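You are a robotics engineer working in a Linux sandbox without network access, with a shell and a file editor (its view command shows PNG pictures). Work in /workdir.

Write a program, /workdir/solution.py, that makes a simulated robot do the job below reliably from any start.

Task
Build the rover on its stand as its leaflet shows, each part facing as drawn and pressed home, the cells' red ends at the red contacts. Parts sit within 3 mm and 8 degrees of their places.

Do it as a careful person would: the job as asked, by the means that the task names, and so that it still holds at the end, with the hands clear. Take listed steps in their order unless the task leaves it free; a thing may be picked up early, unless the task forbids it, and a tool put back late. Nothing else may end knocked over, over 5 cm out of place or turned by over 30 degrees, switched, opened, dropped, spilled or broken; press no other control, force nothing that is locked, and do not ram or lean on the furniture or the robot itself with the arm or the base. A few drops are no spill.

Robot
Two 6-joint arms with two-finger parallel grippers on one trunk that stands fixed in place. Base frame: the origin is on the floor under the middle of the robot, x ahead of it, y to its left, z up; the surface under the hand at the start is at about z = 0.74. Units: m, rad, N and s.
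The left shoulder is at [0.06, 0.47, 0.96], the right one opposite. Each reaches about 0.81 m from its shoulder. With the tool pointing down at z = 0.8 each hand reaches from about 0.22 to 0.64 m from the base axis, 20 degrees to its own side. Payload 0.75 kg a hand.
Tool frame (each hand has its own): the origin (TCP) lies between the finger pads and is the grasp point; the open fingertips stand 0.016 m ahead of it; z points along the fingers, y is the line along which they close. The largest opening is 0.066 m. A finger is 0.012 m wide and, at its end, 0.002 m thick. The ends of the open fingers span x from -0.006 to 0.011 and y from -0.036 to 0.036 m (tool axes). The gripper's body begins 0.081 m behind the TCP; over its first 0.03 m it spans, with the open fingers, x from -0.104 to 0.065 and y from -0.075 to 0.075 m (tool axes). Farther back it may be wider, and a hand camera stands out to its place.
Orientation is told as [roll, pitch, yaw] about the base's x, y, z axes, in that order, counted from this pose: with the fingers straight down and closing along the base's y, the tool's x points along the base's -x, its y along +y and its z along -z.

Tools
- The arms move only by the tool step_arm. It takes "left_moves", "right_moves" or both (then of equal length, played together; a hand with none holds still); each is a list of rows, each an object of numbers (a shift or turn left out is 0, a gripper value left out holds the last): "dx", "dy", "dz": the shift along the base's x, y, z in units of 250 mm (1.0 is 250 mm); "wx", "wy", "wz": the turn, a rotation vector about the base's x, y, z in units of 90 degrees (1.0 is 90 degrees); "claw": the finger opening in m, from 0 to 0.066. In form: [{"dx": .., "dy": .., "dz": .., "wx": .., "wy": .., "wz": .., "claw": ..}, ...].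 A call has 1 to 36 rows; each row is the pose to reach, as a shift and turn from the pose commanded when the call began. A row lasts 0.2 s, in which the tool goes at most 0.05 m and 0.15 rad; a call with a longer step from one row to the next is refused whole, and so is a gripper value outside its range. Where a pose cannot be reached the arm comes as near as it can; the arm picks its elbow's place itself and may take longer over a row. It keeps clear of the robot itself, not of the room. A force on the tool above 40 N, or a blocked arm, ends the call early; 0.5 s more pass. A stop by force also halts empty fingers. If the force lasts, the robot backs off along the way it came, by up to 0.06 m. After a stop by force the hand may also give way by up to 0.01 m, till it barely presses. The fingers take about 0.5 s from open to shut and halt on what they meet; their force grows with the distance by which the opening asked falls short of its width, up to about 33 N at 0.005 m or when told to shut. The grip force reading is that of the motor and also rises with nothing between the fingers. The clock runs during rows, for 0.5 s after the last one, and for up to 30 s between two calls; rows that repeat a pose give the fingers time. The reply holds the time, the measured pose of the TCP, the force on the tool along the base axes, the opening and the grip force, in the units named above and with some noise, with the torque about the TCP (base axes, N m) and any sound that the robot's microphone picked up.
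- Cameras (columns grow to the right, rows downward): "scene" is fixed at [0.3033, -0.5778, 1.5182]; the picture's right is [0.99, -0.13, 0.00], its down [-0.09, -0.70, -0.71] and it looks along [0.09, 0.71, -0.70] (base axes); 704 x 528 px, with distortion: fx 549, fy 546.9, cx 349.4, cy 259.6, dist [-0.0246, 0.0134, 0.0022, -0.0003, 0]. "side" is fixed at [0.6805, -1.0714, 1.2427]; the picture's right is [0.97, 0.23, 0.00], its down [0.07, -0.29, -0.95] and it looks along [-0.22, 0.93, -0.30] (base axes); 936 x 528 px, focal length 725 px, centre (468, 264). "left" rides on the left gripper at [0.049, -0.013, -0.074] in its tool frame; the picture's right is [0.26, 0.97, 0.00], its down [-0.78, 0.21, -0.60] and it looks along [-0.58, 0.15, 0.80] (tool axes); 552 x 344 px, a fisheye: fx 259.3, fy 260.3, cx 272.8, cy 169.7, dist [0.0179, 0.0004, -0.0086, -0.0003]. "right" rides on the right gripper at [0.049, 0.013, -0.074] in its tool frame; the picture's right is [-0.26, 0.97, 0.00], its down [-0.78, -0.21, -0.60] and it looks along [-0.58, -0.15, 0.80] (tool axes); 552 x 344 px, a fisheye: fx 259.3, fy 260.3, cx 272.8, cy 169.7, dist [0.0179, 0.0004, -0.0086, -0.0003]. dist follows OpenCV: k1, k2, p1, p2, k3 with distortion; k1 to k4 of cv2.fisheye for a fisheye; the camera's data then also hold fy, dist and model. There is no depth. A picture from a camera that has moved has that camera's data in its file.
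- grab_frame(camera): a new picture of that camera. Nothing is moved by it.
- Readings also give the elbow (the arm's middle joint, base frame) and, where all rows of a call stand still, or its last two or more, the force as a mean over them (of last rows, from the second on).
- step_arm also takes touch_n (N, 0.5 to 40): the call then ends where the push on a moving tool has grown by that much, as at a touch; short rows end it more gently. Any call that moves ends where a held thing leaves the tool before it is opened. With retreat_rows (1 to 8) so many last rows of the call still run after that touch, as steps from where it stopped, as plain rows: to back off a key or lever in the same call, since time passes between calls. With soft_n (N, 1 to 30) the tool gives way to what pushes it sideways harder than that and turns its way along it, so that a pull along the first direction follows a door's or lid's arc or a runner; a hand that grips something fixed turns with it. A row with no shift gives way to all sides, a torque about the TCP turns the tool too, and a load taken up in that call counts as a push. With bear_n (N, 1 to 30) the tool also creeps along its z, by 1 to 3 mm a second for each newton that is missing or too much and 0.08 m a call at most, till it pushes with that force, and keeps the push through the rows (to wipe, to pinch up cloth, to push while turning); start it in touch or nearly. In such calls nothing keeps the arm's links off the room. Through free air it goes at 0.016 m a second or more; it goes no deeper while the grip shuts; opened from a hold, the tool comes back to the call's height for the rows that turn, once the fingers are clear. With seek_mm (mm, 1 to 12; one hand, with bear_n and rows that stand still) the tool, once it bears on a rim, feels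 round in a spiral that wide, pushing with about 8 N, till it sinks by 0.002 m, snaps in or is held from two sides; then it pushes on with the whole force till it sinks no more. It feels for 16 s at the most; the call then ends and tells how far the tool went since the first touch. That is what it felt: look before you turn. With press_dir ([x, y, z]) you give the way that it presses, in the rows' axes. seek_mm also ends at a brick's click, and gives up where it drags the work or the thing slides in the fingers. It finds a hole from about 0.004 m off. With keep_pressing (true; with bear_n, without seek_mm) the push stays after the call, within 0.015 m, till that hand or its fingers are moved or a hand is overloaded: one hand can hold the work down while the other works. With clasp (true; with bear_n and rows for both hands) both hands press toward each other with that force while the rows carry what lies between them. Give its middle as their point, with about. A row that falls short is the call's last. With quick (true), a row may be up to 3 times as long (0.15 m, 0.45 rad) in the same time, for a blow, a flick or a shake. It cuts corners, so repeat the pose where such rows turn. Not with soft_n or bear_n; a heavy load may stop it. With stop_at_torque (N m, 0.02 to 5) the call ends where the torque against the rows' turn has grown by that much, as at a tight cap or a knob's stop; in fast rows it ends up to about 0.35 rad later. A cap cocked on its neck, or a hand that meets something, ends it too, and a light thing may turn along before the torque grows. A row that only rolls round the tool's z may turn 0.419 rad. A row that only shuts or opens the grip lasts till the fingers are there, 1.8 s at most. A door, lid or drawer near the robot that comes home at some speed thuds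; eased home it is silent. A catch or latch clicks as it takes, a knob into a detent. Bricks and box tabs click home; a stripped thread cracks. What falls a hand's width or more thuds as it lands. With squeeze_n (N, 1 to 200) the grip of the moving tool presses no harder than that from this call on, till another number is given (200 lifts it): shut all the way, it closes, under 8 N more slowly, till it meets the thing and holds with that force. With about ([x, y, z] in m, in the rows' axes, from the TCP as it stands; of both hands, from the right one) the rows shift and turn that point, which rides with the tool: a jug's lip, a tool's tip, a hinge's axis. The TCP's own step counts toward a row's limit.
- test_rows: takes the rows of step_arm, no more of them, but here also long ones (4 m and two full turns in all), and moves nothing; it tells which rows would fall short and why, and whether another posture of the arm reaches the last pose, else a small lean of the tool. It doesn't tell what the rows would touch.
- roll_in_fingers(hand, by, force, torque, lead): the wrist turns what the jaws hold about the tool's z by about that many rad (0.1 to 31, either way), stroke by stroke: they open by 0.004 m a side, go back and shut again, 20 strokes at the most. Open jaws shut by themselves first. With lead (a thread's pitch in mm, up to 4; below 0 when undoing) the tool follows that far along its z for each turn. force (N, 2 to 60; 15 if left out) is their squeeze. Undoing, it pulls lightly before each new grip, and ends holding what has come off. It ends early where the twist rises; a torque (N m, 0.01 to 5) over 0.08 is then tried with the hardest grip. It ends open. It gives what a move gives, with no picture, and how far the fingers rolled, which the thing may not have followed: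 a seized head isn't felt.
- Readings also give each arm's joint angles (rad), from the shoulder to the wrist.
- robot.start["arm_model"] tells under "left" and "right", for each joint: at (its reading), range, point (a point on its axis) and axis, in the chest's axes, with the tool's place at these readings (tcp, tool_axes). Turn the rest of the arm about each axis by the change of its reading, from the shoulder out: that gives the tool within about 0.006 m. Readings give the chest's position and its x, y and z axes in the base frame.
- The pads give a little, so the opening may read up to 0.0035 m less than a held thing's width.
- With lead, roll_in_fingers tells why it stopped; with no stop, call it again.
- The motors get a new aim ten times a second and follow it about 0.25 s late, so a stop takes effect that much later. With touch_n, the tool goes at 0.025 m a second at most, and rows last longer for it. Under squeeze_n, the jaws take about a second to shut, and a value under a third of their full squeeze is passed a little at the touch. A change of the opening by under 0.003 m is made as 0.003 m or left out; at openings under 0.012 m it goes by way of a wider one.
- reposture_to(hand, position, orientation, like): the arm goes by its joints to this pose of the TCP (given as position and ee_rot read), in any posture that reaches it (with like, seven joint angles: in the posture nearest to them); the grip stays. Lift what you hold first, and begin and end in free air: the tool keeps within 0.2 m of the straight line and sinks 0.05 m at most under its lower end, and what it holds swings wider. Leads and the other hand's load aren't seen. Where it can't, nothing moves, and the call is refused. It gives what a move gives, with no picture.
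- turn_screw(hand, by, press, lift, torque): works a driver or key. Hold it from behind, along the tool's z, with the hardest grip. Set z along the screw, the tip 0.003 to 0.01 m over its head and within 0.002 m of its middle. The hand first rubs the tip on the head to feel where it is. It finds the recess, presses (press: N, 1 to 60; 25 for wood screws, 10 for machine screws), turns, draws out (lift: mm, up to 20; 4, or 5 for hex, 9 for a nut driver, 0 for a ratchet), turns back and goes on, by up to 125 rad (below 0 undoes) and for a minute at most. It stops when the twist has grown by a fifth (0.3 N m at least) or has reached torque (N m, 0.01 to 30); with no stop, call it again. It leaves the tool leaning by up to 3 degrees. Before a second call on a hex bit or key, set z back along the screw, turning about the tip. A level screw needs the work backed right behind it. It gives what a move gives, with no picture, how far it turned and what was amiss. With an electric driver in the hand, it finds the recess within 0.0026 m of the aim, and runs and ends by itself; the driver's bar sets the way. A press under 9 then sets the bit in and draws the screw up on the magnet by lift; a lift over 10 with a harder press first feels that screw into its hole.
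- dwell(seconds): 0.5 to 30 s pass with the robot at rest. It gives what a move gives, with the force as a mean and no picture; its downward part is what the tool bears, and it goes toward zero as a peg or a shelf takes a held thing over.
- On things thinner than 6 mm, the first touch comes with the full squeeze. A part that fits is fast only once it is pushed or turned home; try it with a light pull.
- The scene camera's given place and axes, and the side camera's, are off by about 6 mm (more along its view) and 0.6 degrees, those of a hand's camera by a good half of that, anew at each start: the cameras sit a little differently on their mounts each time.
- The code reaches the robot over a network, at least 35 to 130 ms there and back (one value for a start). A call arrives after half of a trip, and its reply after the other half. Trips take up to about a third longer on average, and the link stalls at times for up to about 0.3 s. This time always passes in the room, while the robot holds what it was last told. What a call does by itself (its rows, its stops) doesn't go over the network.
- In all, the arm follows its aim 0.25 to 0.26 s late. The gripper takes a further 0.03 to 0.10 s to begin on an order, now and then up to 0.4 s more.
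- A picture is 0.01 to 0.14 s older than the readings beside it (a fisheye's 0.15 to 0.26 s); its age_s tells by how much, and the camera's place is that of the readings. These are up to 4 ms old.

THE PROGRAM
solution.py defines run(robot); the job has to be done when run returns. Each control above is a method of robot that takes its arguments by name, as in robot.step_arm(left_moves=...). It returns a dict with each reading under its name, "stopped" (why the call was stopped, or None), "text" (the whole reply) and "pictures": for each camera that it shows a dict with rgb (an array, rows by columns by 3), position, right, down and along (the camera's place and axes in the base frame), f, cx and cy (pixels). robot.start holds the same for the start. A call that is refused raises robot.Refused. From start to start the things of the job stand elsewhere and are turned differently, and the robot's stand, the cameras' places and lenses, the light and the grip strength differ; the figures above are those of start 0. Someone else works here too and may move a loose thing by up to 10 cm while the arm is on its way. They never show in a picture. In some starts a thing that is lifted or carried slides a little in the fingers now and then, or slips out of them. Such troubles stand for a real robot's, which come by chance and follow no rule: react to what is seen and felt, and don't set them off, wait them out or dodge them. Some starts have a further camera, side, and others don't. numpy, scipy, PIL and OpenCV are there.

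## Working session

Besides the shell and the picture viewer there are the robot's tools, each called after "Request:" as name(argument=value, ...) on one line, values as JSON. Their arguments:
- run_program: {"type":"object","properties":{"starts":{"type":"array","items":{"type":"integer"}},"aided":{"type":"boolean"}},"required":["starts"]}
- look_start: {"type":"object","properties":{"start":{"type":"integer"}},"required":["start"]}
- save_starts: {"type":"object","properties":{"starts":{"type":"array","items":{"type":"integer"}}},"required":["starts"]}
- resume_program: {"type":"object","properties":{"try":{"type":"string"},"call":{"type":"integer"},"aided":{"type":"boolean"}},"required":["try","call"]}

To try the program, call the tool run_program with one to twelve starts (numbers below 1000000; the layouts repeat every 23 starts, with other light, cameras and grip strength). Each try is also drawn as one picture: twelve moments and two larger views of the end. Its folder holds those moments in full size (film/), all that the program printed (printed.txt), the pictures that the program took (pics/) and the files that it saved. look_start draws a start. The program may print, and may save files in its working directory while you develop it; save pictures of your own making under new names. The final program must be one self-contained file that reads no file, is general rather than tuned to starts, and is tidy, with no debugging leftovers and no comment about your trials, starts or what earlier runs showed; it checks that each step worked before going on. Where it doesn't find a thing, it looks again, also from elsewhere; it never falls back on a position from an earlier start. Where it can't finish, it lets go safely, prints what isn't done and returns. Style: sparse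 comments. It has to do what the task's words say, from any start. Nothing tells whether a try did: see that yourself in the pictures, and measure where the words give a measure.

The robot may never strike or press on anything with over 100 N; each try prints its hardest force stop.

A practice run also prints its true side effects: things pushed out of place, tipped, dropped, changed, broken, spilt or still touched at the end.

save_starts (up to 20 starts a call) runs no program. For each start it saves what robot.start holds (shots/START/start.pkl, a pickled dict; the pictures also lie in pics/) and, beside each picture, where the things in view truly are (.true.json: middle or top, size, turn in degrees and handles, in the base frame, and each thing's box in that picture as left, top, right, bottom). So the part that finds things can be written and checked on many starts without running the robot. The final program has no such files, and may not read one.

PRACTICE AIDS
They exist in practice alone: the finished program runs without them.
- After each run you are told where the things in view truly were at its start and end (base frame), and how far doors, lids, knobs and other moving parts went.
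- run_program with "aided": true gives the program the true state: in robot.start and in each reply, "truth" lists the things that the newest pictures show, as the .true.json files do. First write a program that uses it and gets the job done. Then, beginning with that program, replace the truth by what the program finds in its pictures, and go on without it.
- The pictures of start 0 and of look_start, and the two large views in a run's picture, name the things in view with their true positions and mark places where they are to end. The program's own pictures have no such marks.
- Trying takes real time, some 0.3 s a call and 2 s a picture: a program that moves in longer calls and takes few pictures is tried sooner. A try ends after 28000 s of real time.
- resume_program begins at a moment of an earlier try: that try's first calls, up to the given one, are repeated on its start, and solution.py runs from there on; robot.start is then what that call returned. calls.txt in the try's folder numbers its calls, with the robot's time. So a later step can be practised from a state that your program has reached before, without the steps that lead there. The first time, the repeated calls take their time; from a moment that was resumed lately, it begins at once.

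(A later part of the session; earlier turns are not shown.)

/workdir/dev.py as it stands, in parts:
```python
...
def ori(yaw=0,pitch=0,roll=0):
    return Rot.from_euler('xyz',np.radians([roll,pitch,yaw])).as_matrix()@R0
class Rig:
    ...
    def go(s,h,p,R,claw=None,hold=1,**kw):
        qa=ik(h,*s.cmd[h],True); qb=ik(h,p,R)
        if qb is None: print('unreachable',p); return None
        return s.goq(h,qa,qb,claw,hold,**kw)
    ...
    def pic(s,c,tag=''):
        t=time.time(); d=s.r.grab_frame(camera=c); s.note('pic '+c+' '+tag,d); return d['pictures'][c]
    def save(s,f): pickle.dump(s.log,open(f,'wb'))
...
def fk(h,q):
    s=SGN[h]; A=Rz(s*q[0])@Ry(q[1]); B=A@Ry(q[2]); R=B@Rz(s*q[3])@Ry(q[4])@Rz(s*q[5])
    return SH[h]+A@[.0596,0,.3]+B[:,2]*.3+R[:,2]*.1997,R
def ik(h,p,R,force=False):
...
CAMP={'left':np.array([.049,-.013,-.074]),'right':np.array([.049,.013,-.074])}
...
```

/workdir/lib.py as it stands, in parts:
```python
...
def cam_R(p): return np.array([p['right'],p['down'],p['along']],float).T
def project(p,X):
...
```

View /workdir/tmp/a.png

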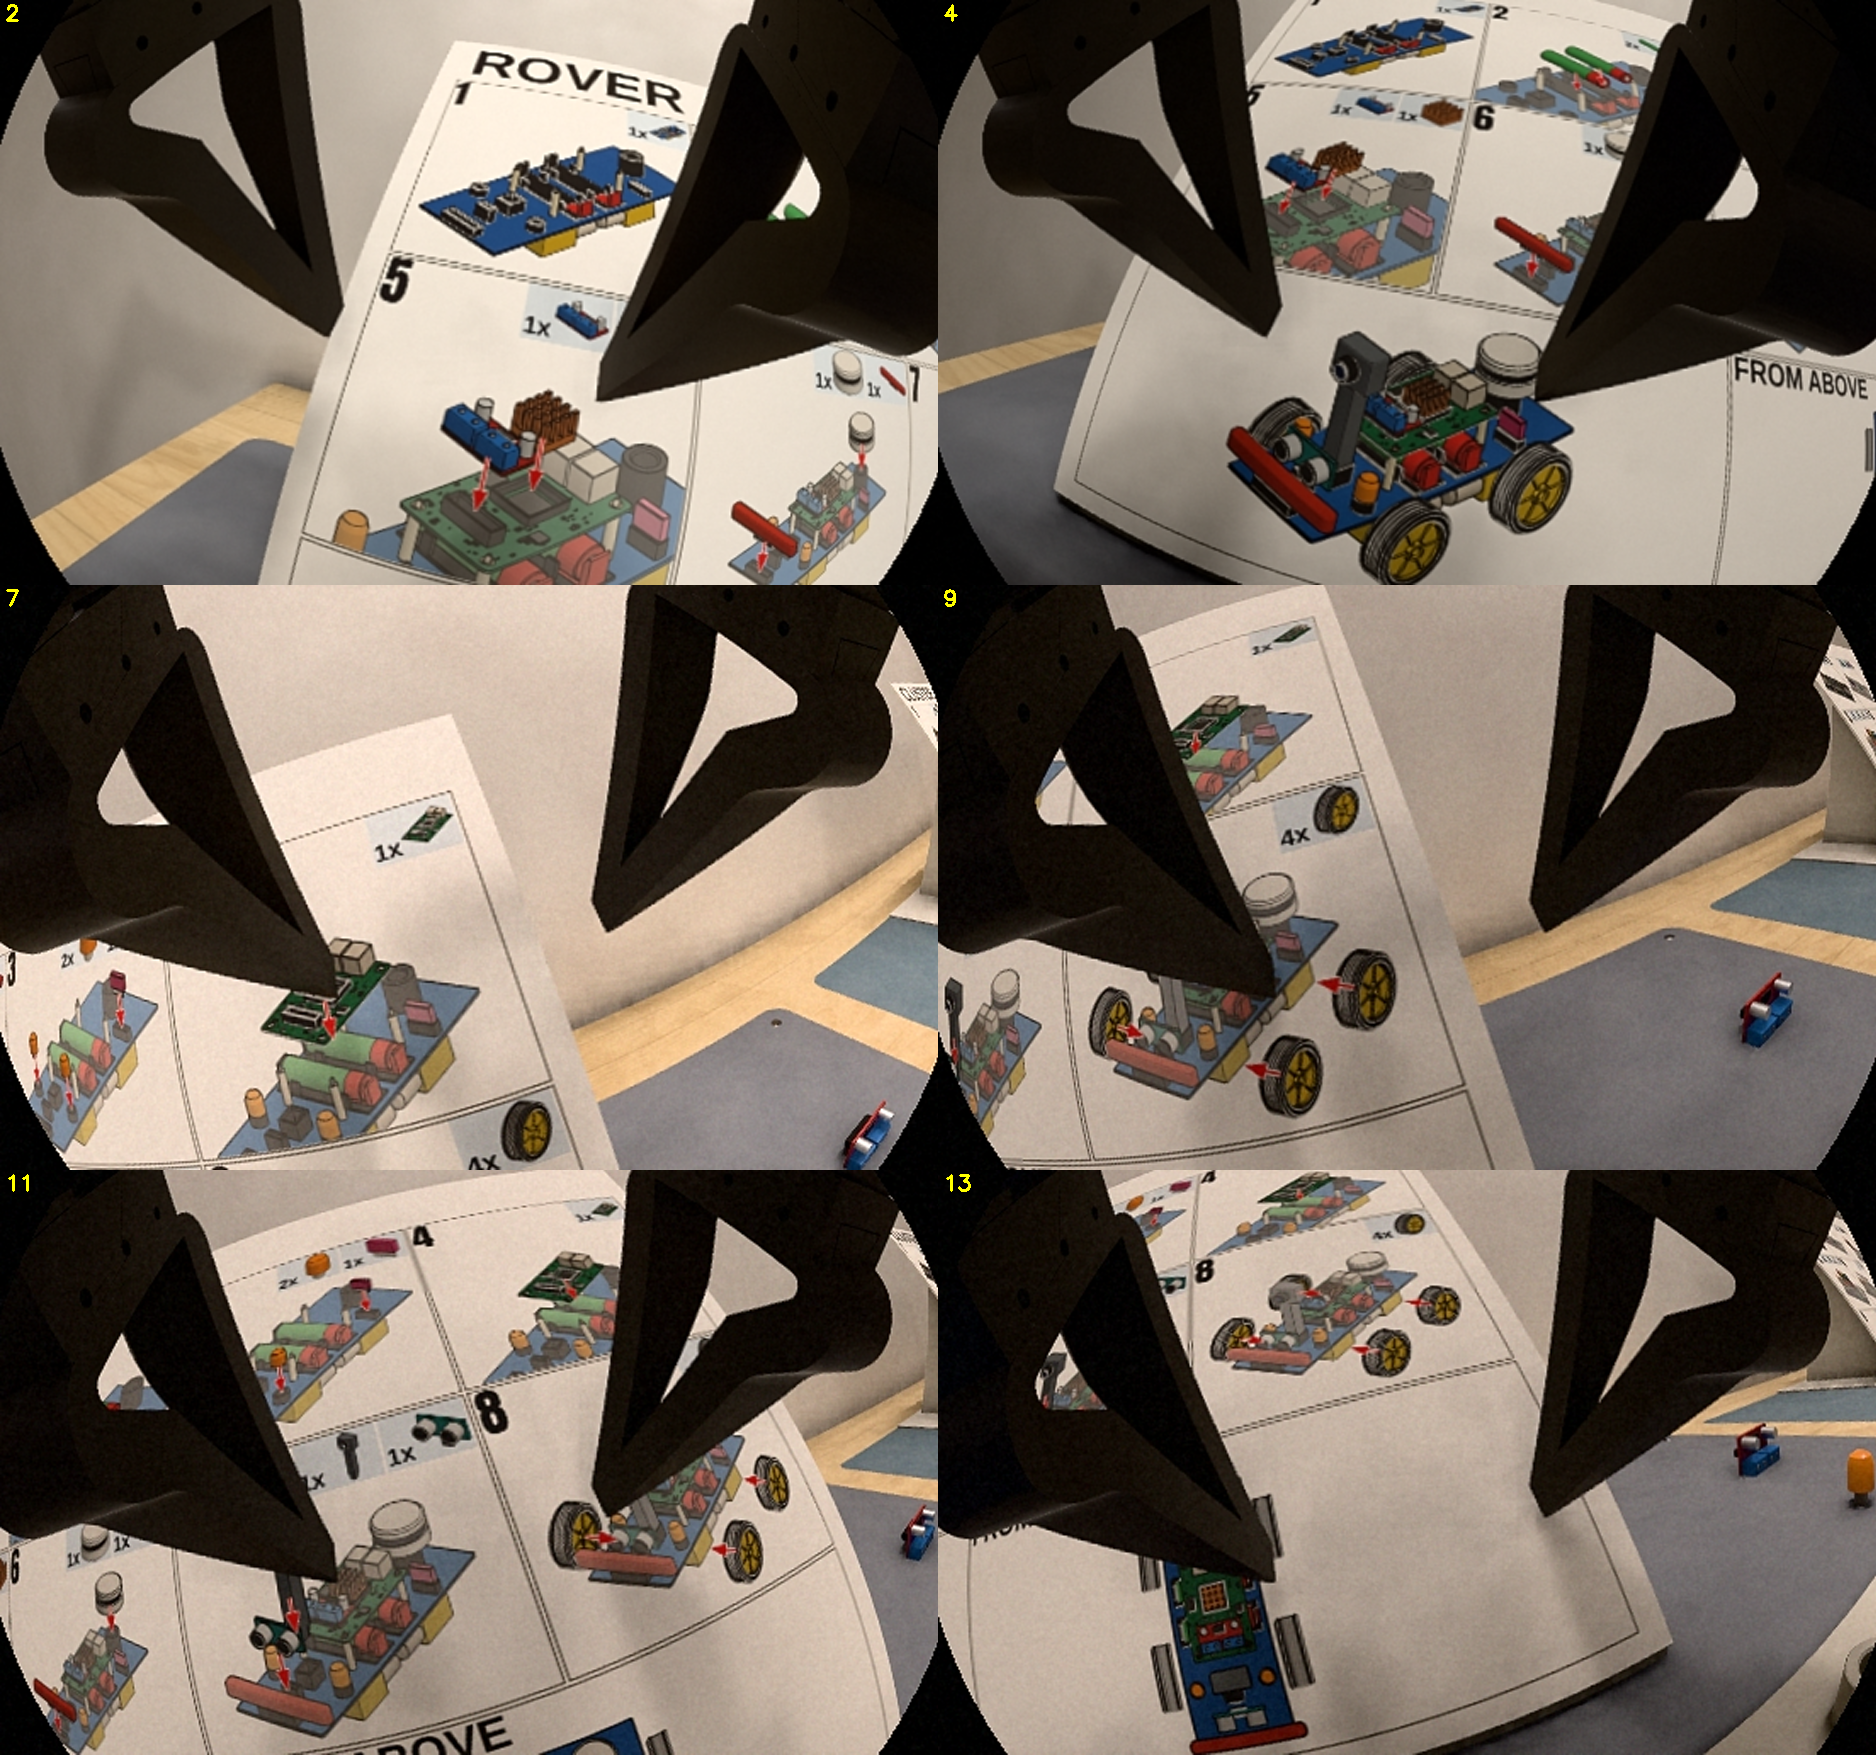

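View /workdir/tmp/b.png

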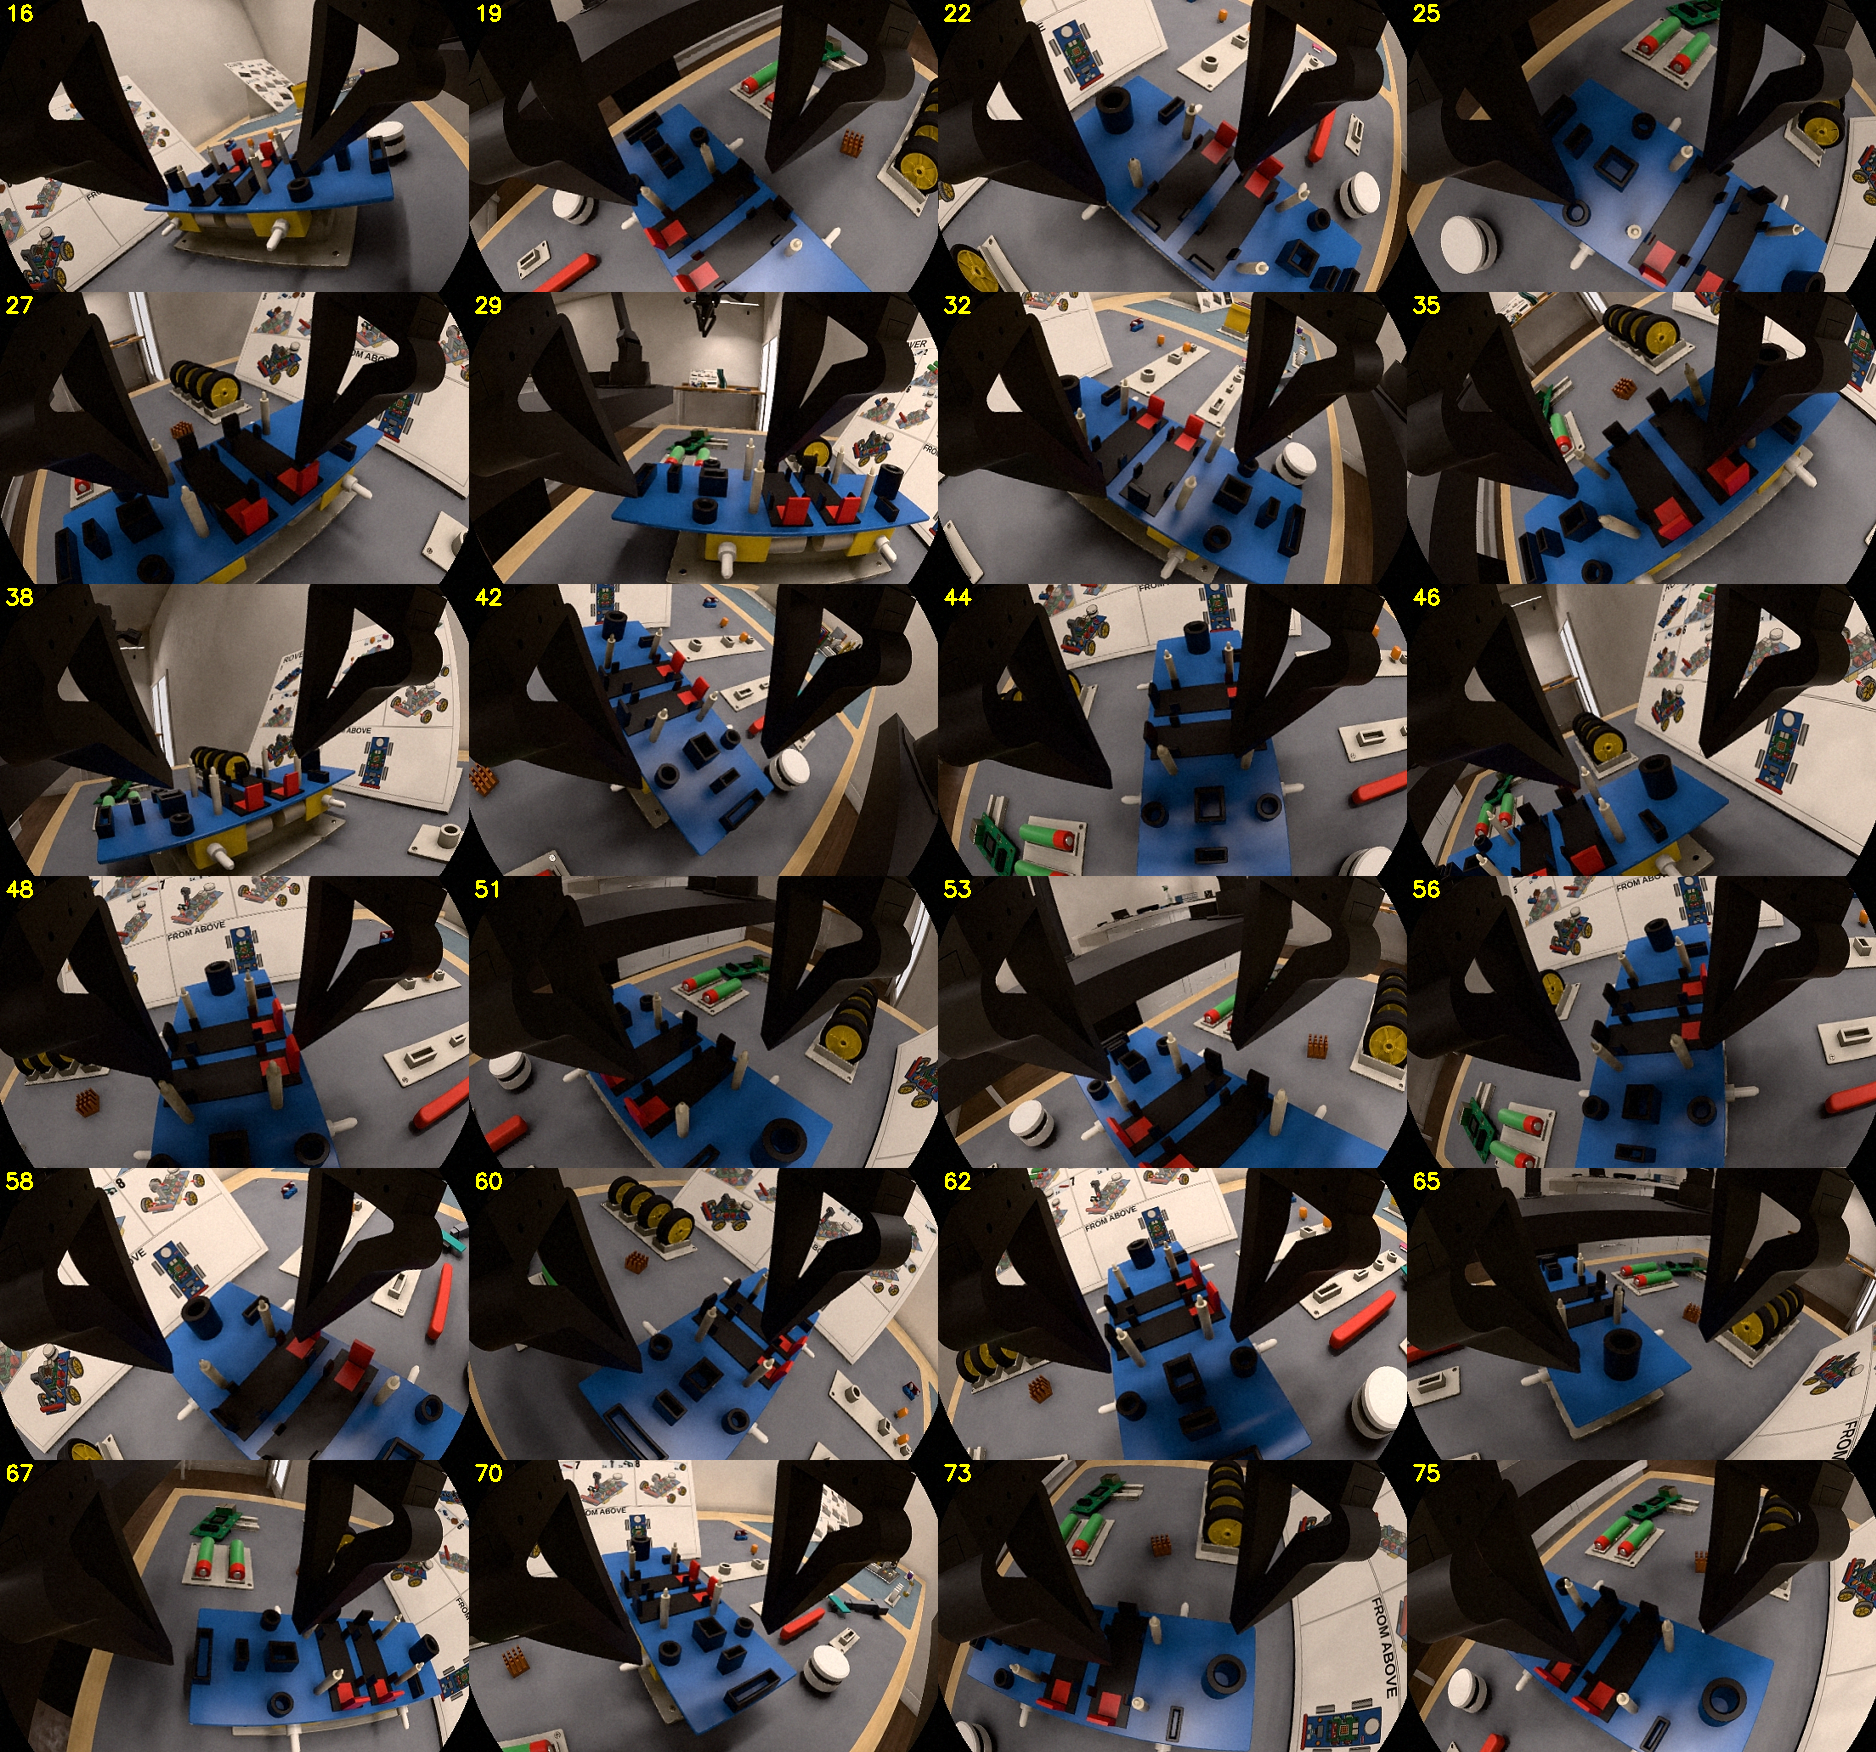

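```bash
cd /workdir; cat > tmp/big.py <<'E'
import sys,pickle,numpy as np,cv2
def big(rgb,box=None,sc=3,g=0.6,flip=False):
    x0,y0,x1,y1=box or (0,0,rgb.shape[1],rgb.shape[0])
    im=(255*(rgb[y0:y1,x0:x1]/255.)**g).astype(np.uint8)
    im=cv2.resize(im,None,fx=sc,fy=sc,interpolation=cv2.INTER_CUBIC)
    return im
if __name__=='__main__':
    L=pickle.load(open(f'/workdir/runs/{sys.argv[1]}/log.pkl','rb'))
    ims=[big(list(L[int(i)]['pictures'].values())[0]['rgb'],(0,0,552,300),3) for i in sys.argv[2:]]
    cv2.imwrite('/workdir/tmp/a.png',np.vstack(ims)[...,::-1])
E
python3 tmp/big.py 007_start4 67 29; cp tmp/a.png tmp/b.png; python3 tmp/big.py 007_start4 22 73
```

```text
(no output)
```

View /workdir/tmp/b.png

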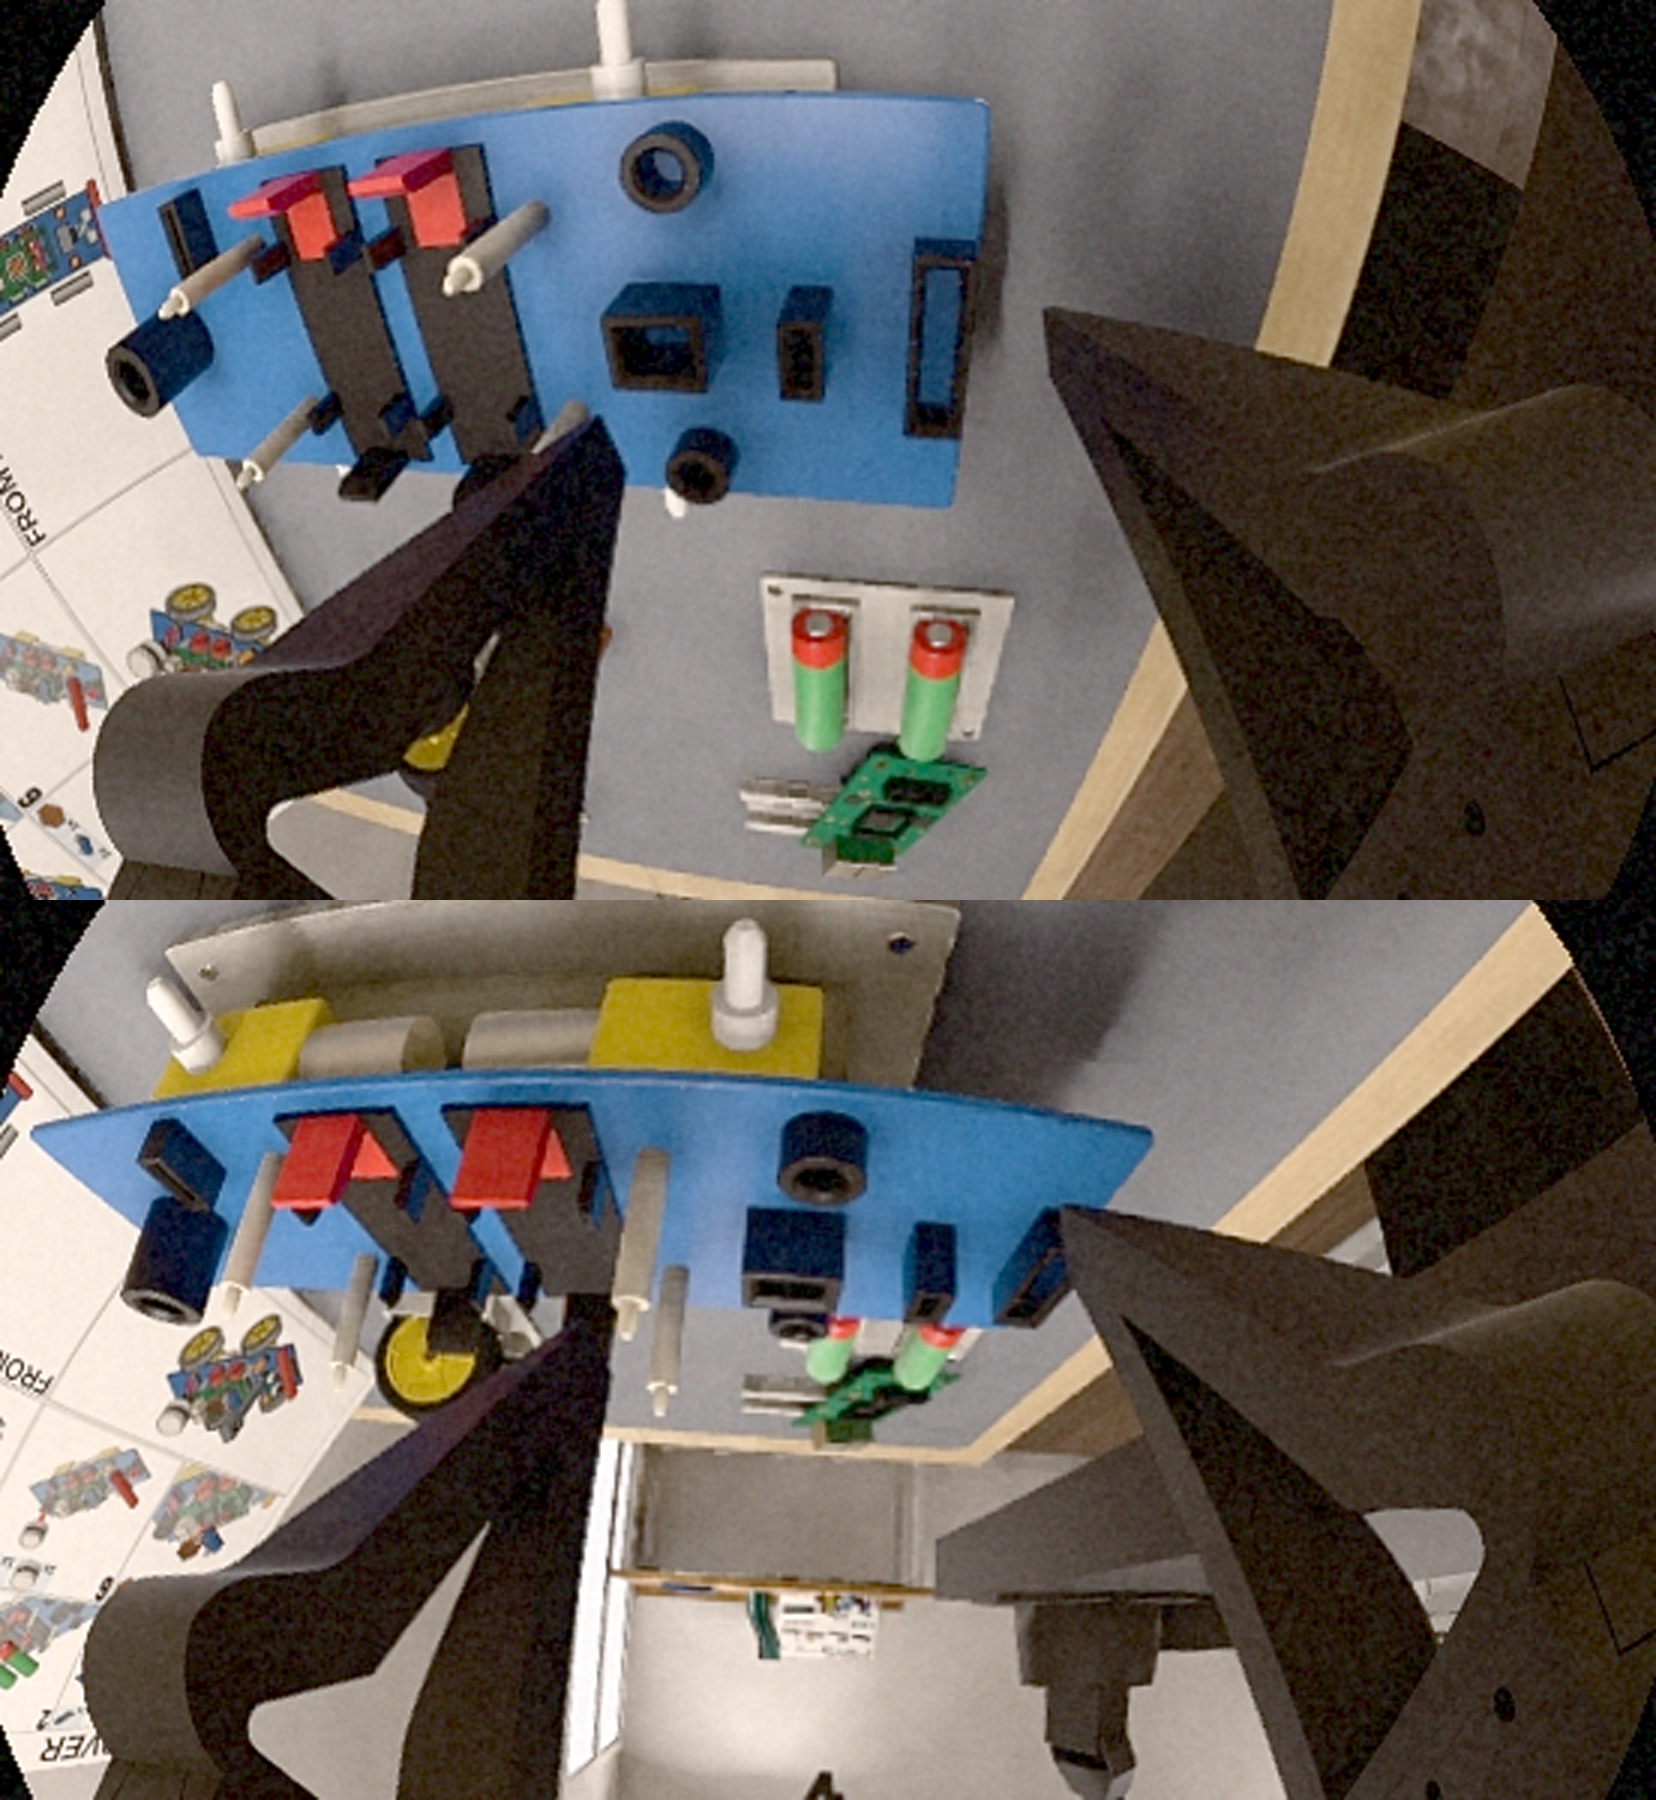

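View /workdir/tmp/a.png

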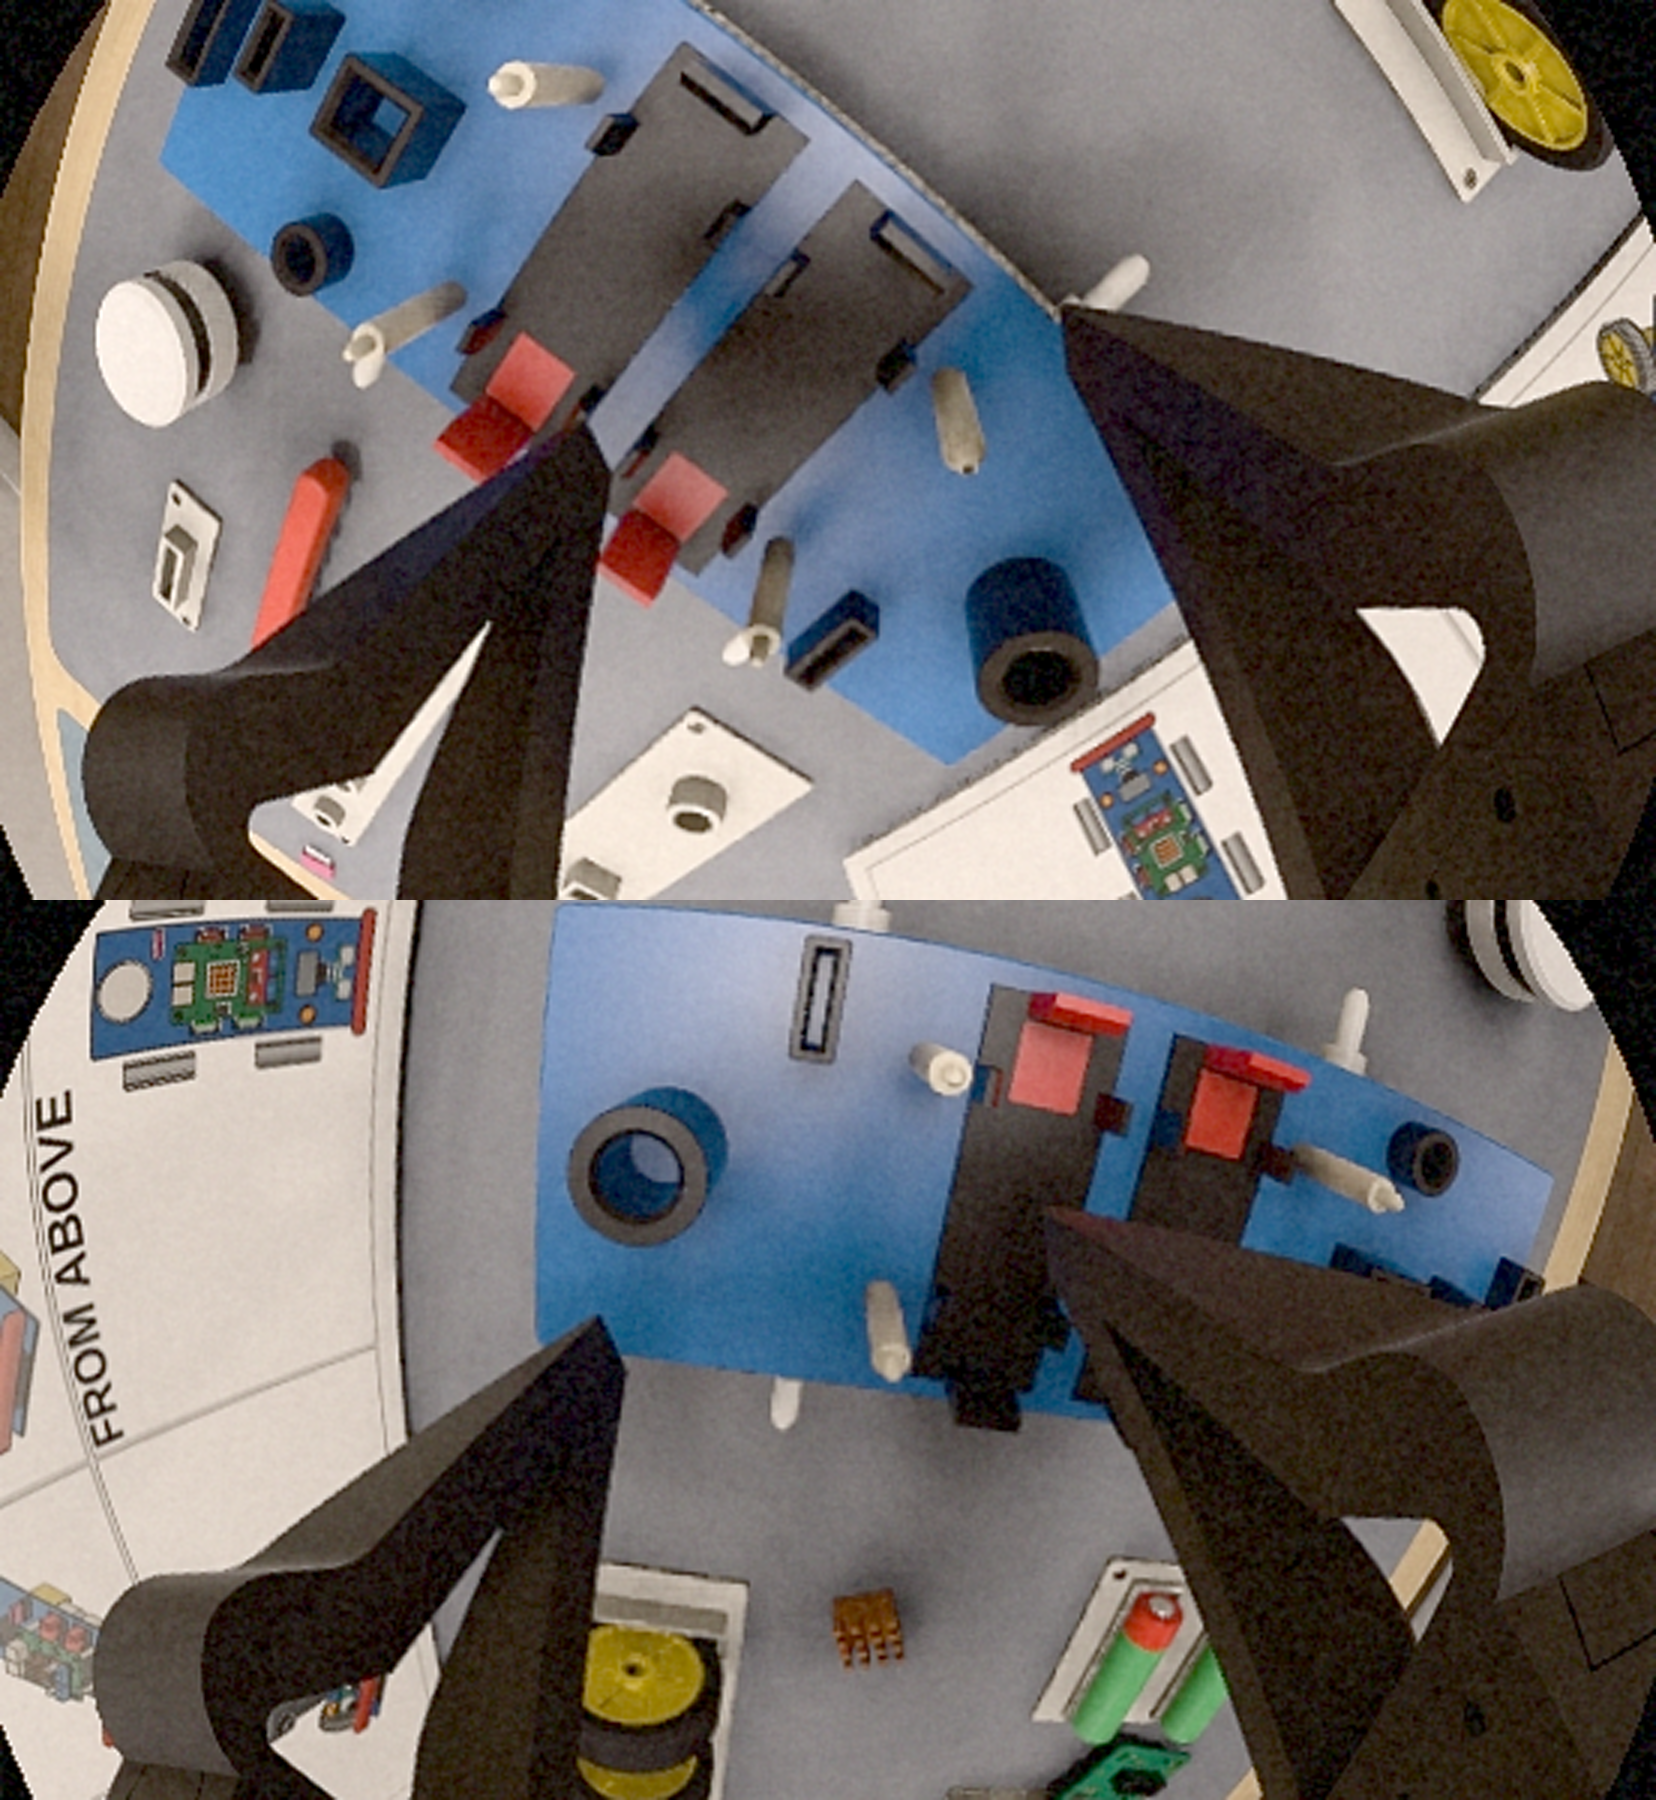

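```bash
cd /workdir; cat > tmp/ba.py <<'E'
import sys; sys.path.insert(0,'/workdir')
from lib import *
from scipy.optimize import least_squares
L=pickle.load(open('/workdir/runs/007_start4/log.pkl','rb'))
P=dict(xf=300,xr=530,w=45,z=790,pf=390,pr=460,py=25,pz=825,lx=365,ly=28,lz=798,mx=365,mw=9,ml=8,mz=803,rx=335,rw=4,rl=10,rz=802,bx=310,bw=5,bl=20,bz=800,sx=505,sz=812,af=365,ar=475,ay=70,az=775,h1=400,h2=422,h3=428,h4=450,hy=40,hy2=40,fx=475,fw=3,fy0=-42,fy1=-20,fz=800,yc=-50,c0=280,c1=355,c2=100,c3=180,s0=340,s1=500,sy=45,y0=355,y1=385,yy=42,yz=765)
O={67:[('xf,-w,z',988,100),('xf,w,z',951,506),('xr,-w,z',97,208),('xr,w,z',196,456),('pf,-py,pz',448,292),('pf,-py,z',533,217),('pr,-py,pz',165,313),('pr,-py,z',252,247),('pr,py,pz',242,485),('pr,py,z',310,405),('lx,-ly,lz',661,172),('lx,ly,lz',697,471),
('mx+mw,-ml,mz',602,320),('mx-mw,-ml,mz',703,318),('mx-mw,ml,mz',707,390),('mx+mw,ml,mz',611,387),('mx+mw,-ml,z',625,284),('mx-mw,-ml,z',719,285),('rx+rw,-rl,rz',777,322),('rx-rw,-rl,rz',820,323),('rx-rw,rl,rz',823,400),('rx+rw,rl,rz',780,399),('rx+rw,-rl,z',793,287),('rx-rw,-rl,z',832,288),
('bx+bw,-bl,bz',914,255),('bx-bw,-bl,bz',976,258),('bx-bw,bl,bz',961,437),('bx+bw,bl,bz',905,434),('bx+bw,-bl,z',916,238),('bx-bw,-bl,z',978,240),('sx,0,sz',133,380),('c1,c2,744',762,575),('c0,c2,744',1013,592),('c0,c3,744',979,740),('c1,c3,744',773,718),('ar,-ay,az',220,83),('af,ay,az',677,516),('h1,-hy,z+1',484,143),('h2,-hy,z+1',378,160),('h3,-hy,z+1',345,166),('s0,-sy,744',835,62),('337,90-yc-32,758',820,627),('297,90-yc-32,758',940,635)],
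29:[('xr,-w,z',32,1135),('xf,-w,z',1152,1135),('pf,-py,pz',628,1340),('pf,-py,z',652,1160),('pf,py,pz',661,1414),('pf,py,z',676,1272),('pr,-py,pz',230,1313),('pr,-py,z',273,1162),('pr,py,pz',338,1388),('pr,py,z',366,1262),('lx,-ly,lz',821,1180),('lx,ly,lz',798,1329),('mx+mw,-ml,mz',742,1274),('mx-mw,-ml,mz',838,1276),('mx-mw,ml,mz',838,1312),('mx+mw,ml,mz',748,1308),('mx+mw,-ml,z',748,1207),('mx-mw,-ml,z',845,1210),('sx,0,sz',158,1303),('af,-ay,az',746,922),('ar,-ay,az',152,981),('s1,-sy,744',166,946),('s0,-sy,744',960,905),('y1,-yy,yz',610,982),('y0,-yy,yz',823,988),('h1,-hy,z+1',590,1104),('h2,-hy,z+1',442,1106),('h3,-hy,z+1',394,1107),('h4,-hy,z+1',274,1115),('505,91-yc,771',432,1357)],
22:[('xf,-w,z',160,160),('xr,-w,z',947,765),('pf,py,pz',492,85),('pf,py,z',585,85),('pf,-py,pz',345,355),('pf,-py,z',450,297),('pr,py,pz',970,472),('pr,py,z',950,383),('pr,-py,pz',759,660),('pr,-py,z',780,550),('lx,-ly,lz',298,259),('mx-mw,ml,mz',351,52),('mx+mw,ml,mz',423,105),('mx+mw,-ml,mz',381,187),('mx-mw,-ml,mz',309,133),('sx,0,sz',1035,678),('h1,hy2,z+1',685,42),('h2,hy2,z+1',809,139),('h3,hy2,z+1',858,180),('h4,hy2,z+1',973,286),('h1,-hy,z+1',450,388),('h4,-hy,z+1',695,577),('fx-fw,fy1,fz',866,607),('fx+fw,fy1,fz',879,628),('fx+fw,fy0,fz',808,691),('fx-fw,fy0,fz',786,673),('ar,ay,az',1146,262),('505,91-yc,771',1518,70),('296,-180-yc,776',147,352)],
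73:[('xr,-w,z',557,905),('xr,w,z',535,1338),('xf,-w,z',1553,1177),('fx+fw,fy0,fz',806,935),('fx-fw,fy0,fz',852,939),('fx-fw,fy1,fz',833,1063),('fx+fw,fy1,fz',789,1058),('sx,0,sz',636,1176),('pr,-py,pz',954,1078),('pr,-py,z',930,1062),('pr,py,pz',895,1378),('pr,py,z',882,1297),('pf,-py,pz',1400,1207),('pf,-py,z',1300,1158),('lx,-ly,lz',1436,1167),('h4,-hy,z+1',991,983),('h4,hy2,z+1',913,1375),('h2,-hy,z+1',1174,1034),('af,-ay,az',1360,990),('ar,ay,az',782,1428),('505,91-yc,771',633,1668),('337,90-yc-32,758',1160,1608),('c1,c2,744',1110,1558),('c1,c3,744',1034,1720),('432,84-yc,748',868,1626)]}
K=list(P); V=list(O)
def cam(i,d):
    p=dict(L[i]['pictures']['right']); R=Rot.from_rotvec(d[3:]/57.3).as_matrix()@cam_R(p)
    p['position']=p['position']+d[:3]/1e3; p['right'],p['down'],p['along']=R.T; return p
def res(x):
    D=dict(zip(K,x)); r=[]
    for k,i in enumerate(V):
        d=x[len(K)+6*k:][:6]; X=np.array([eval(o[0],{},D) for o in O[i]],float); X[:,1]+=D['yc']
        uv=(np.array([(o[1],o[2]%900) for o in O[i]])+.5)/3-.5
        r+=list((project(cam(i,d),X/1e3)-uv).ravel()); r+=list(d/10)
    return np.array(r+list((x[:len(K)]-list(P.values()))/100))
s=least_squares(res,np.r_[list(P.values()),np.zeros(24)],loss='soft_l1')
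print({k:round(float(v),1) for k,v in zip(K,s.x)}); print(s.x[len(K):].reshape(-1,6).round(1)); print(np.abs(s.fun).mean(),np.sort(np.abs(s.fun))[-10:])
E
python3 tmp/ba.py
```

```text
{'xf': 302.3, 'xr': 521.3, 'w': 41.2, 'z': 797.0, 'pf': 381.4, 'pr': 456.9, 'py': 21.8, 'pz': 829.0, 'lx': 353.6, 'ly': 30.5, 'lz': 805.3, 'mx': 356.6, 'mw': 8.8, 'ml': 7.3, 'mz': 810.4, 'rx': 330.6, 'rw': 3.6, 'rl': 7.3, 'rz': 811.6, 'bx': 307.5, 'bw': 5.1, 'bl': 17.5, 'bz': 805.2, 'sx': 498.8, 'sz': 818.0, 'af': 367.4, 'ar': 470.8, 'ay': 60.7, 'az': 783.3, 'h1': 389.9, 'h2': 414.5, 'h3': 423.6, 'h4': 448.2, 'hy': 36.7, 'hy2': 36.5, 'fx': 475.7, 'fw': 3.3, 'fy0': -39.1, 'fy1': -18.7, 'fz': 803.9, 'yc': -71.0, 'c0': 273.5, 'c1': 356.9, 'c2': 119.2, 'c3': 204.6, 's0': 331.3, 's1': 509.1, 'sy': 40.1, 'y0': 355.5, 'y1': 391.6, 'yy': 37.7, 'yz': 771.0}
[[  2.6 -10.1   6.7   0.7   4.3  -7.7]
 [  2.3  -1.7   6.3   2.    6.9  -5. ]
 [  6.9  -1.7   9.4  -0.9   3.8  -6.1]
 [  1.8 -12.5   4.4   1.1   3.8  -6.6]]
0.4699410613510185 [1.55762365 1.56292768 1.59250105 1.65857733 1.71280607 1.75724125
 2.0146426  2.53366186 2.5646712  3.9680952 ]
```

```bash
cd /workdir; cat > body.py <<'E'
def run(robot):
    g=Rig(robot); rng=np.random.default_rng(0)
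    PARK={'left':[0.3,0.42,1.0],'right':[0.3,-0.45,1.0]}
    for h in PARK: g.go(h,PARK[h],ori())
    tr=robot.grab_frame(camera='scene')['truth']
    cell=min([t['centre'] for t in tr if t['name']=='rover cell']); C=np.array([cell[0]+.115,cell[1]-.16,.797])
    def safe(p,R):
        for o in [(0,0.04,.016),(0,-.04,.016),(-.11,0.03,-.08),(-.11,-.03,-.08),(.07,0,-.07),(0,.08,-.08),(0,-.08,-.08)]:
            x=p+R@o; d=x-C
            zm=.85 if abs(d[0])<.14 and abs(d[1])<.08 else .815 if abs(d[0]-.093)<.05 and .13<d[1]<.35 else .775
            if x[2]<zm or (d[0]>.17+(x[2]-.74)*.5 and d[1]>-.25): return False
        return True
    def view(h,X,dist,yaw,pt,roll,tag):
        R=ori(yaw,pt,roll); v=R@np.array([-.33,0.08 if h=='left' else -.08,.94]); p=np.array(X)-v*dist-R@CAMP[h]
        q=ik(h,p,R)
        if q is None or q[4]<.3 or not safe(p,R): return False
        up=np.array([0,0,.07]); a=ik(h,g.cmd[h][0]+up,g.cmd[h][1]); b=ik(h,p+up,R)
        if a is None or b is None or not all(safe(*fk(h,a+(b-a)*i/10)) for i in range(11)): return False
        g.go(h,*fk(h,a),hold=0); g.go(h,p+up,R,hold=0); g.go(h,p,R,hold=2); g.pic(h,tag); return True
    for h in PARK:
        seen=set()
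        for t in tr:
            if (t['centre'][1]>C[1])!=(h=='left'): continue
            if t['name'] in seen: continue
            seen.add(t['name']); s=1 if h=='right' else -1
            for y0 in [-70,10,90,170]:
                for k in range(300):
                    if view(h,t['centre'],.11+k*.0002,s*(y0+rng.uniform(-25,25)),rng.uniform(-45,-10) if k<150 else rng.uniform(-45,20),rng.uniform(-25,25),'part '+t['name']): break
        g.go(h,g.cmd[h][0]+[0,0,.07],g.cmd[h][1]); g.go(h,PARK[h],ori())
    g.pic('scene'); g.pic('side')
    g.save('log.pkl')
E
cat dev.py body.py > solution.py
```

```text
(no output)
```

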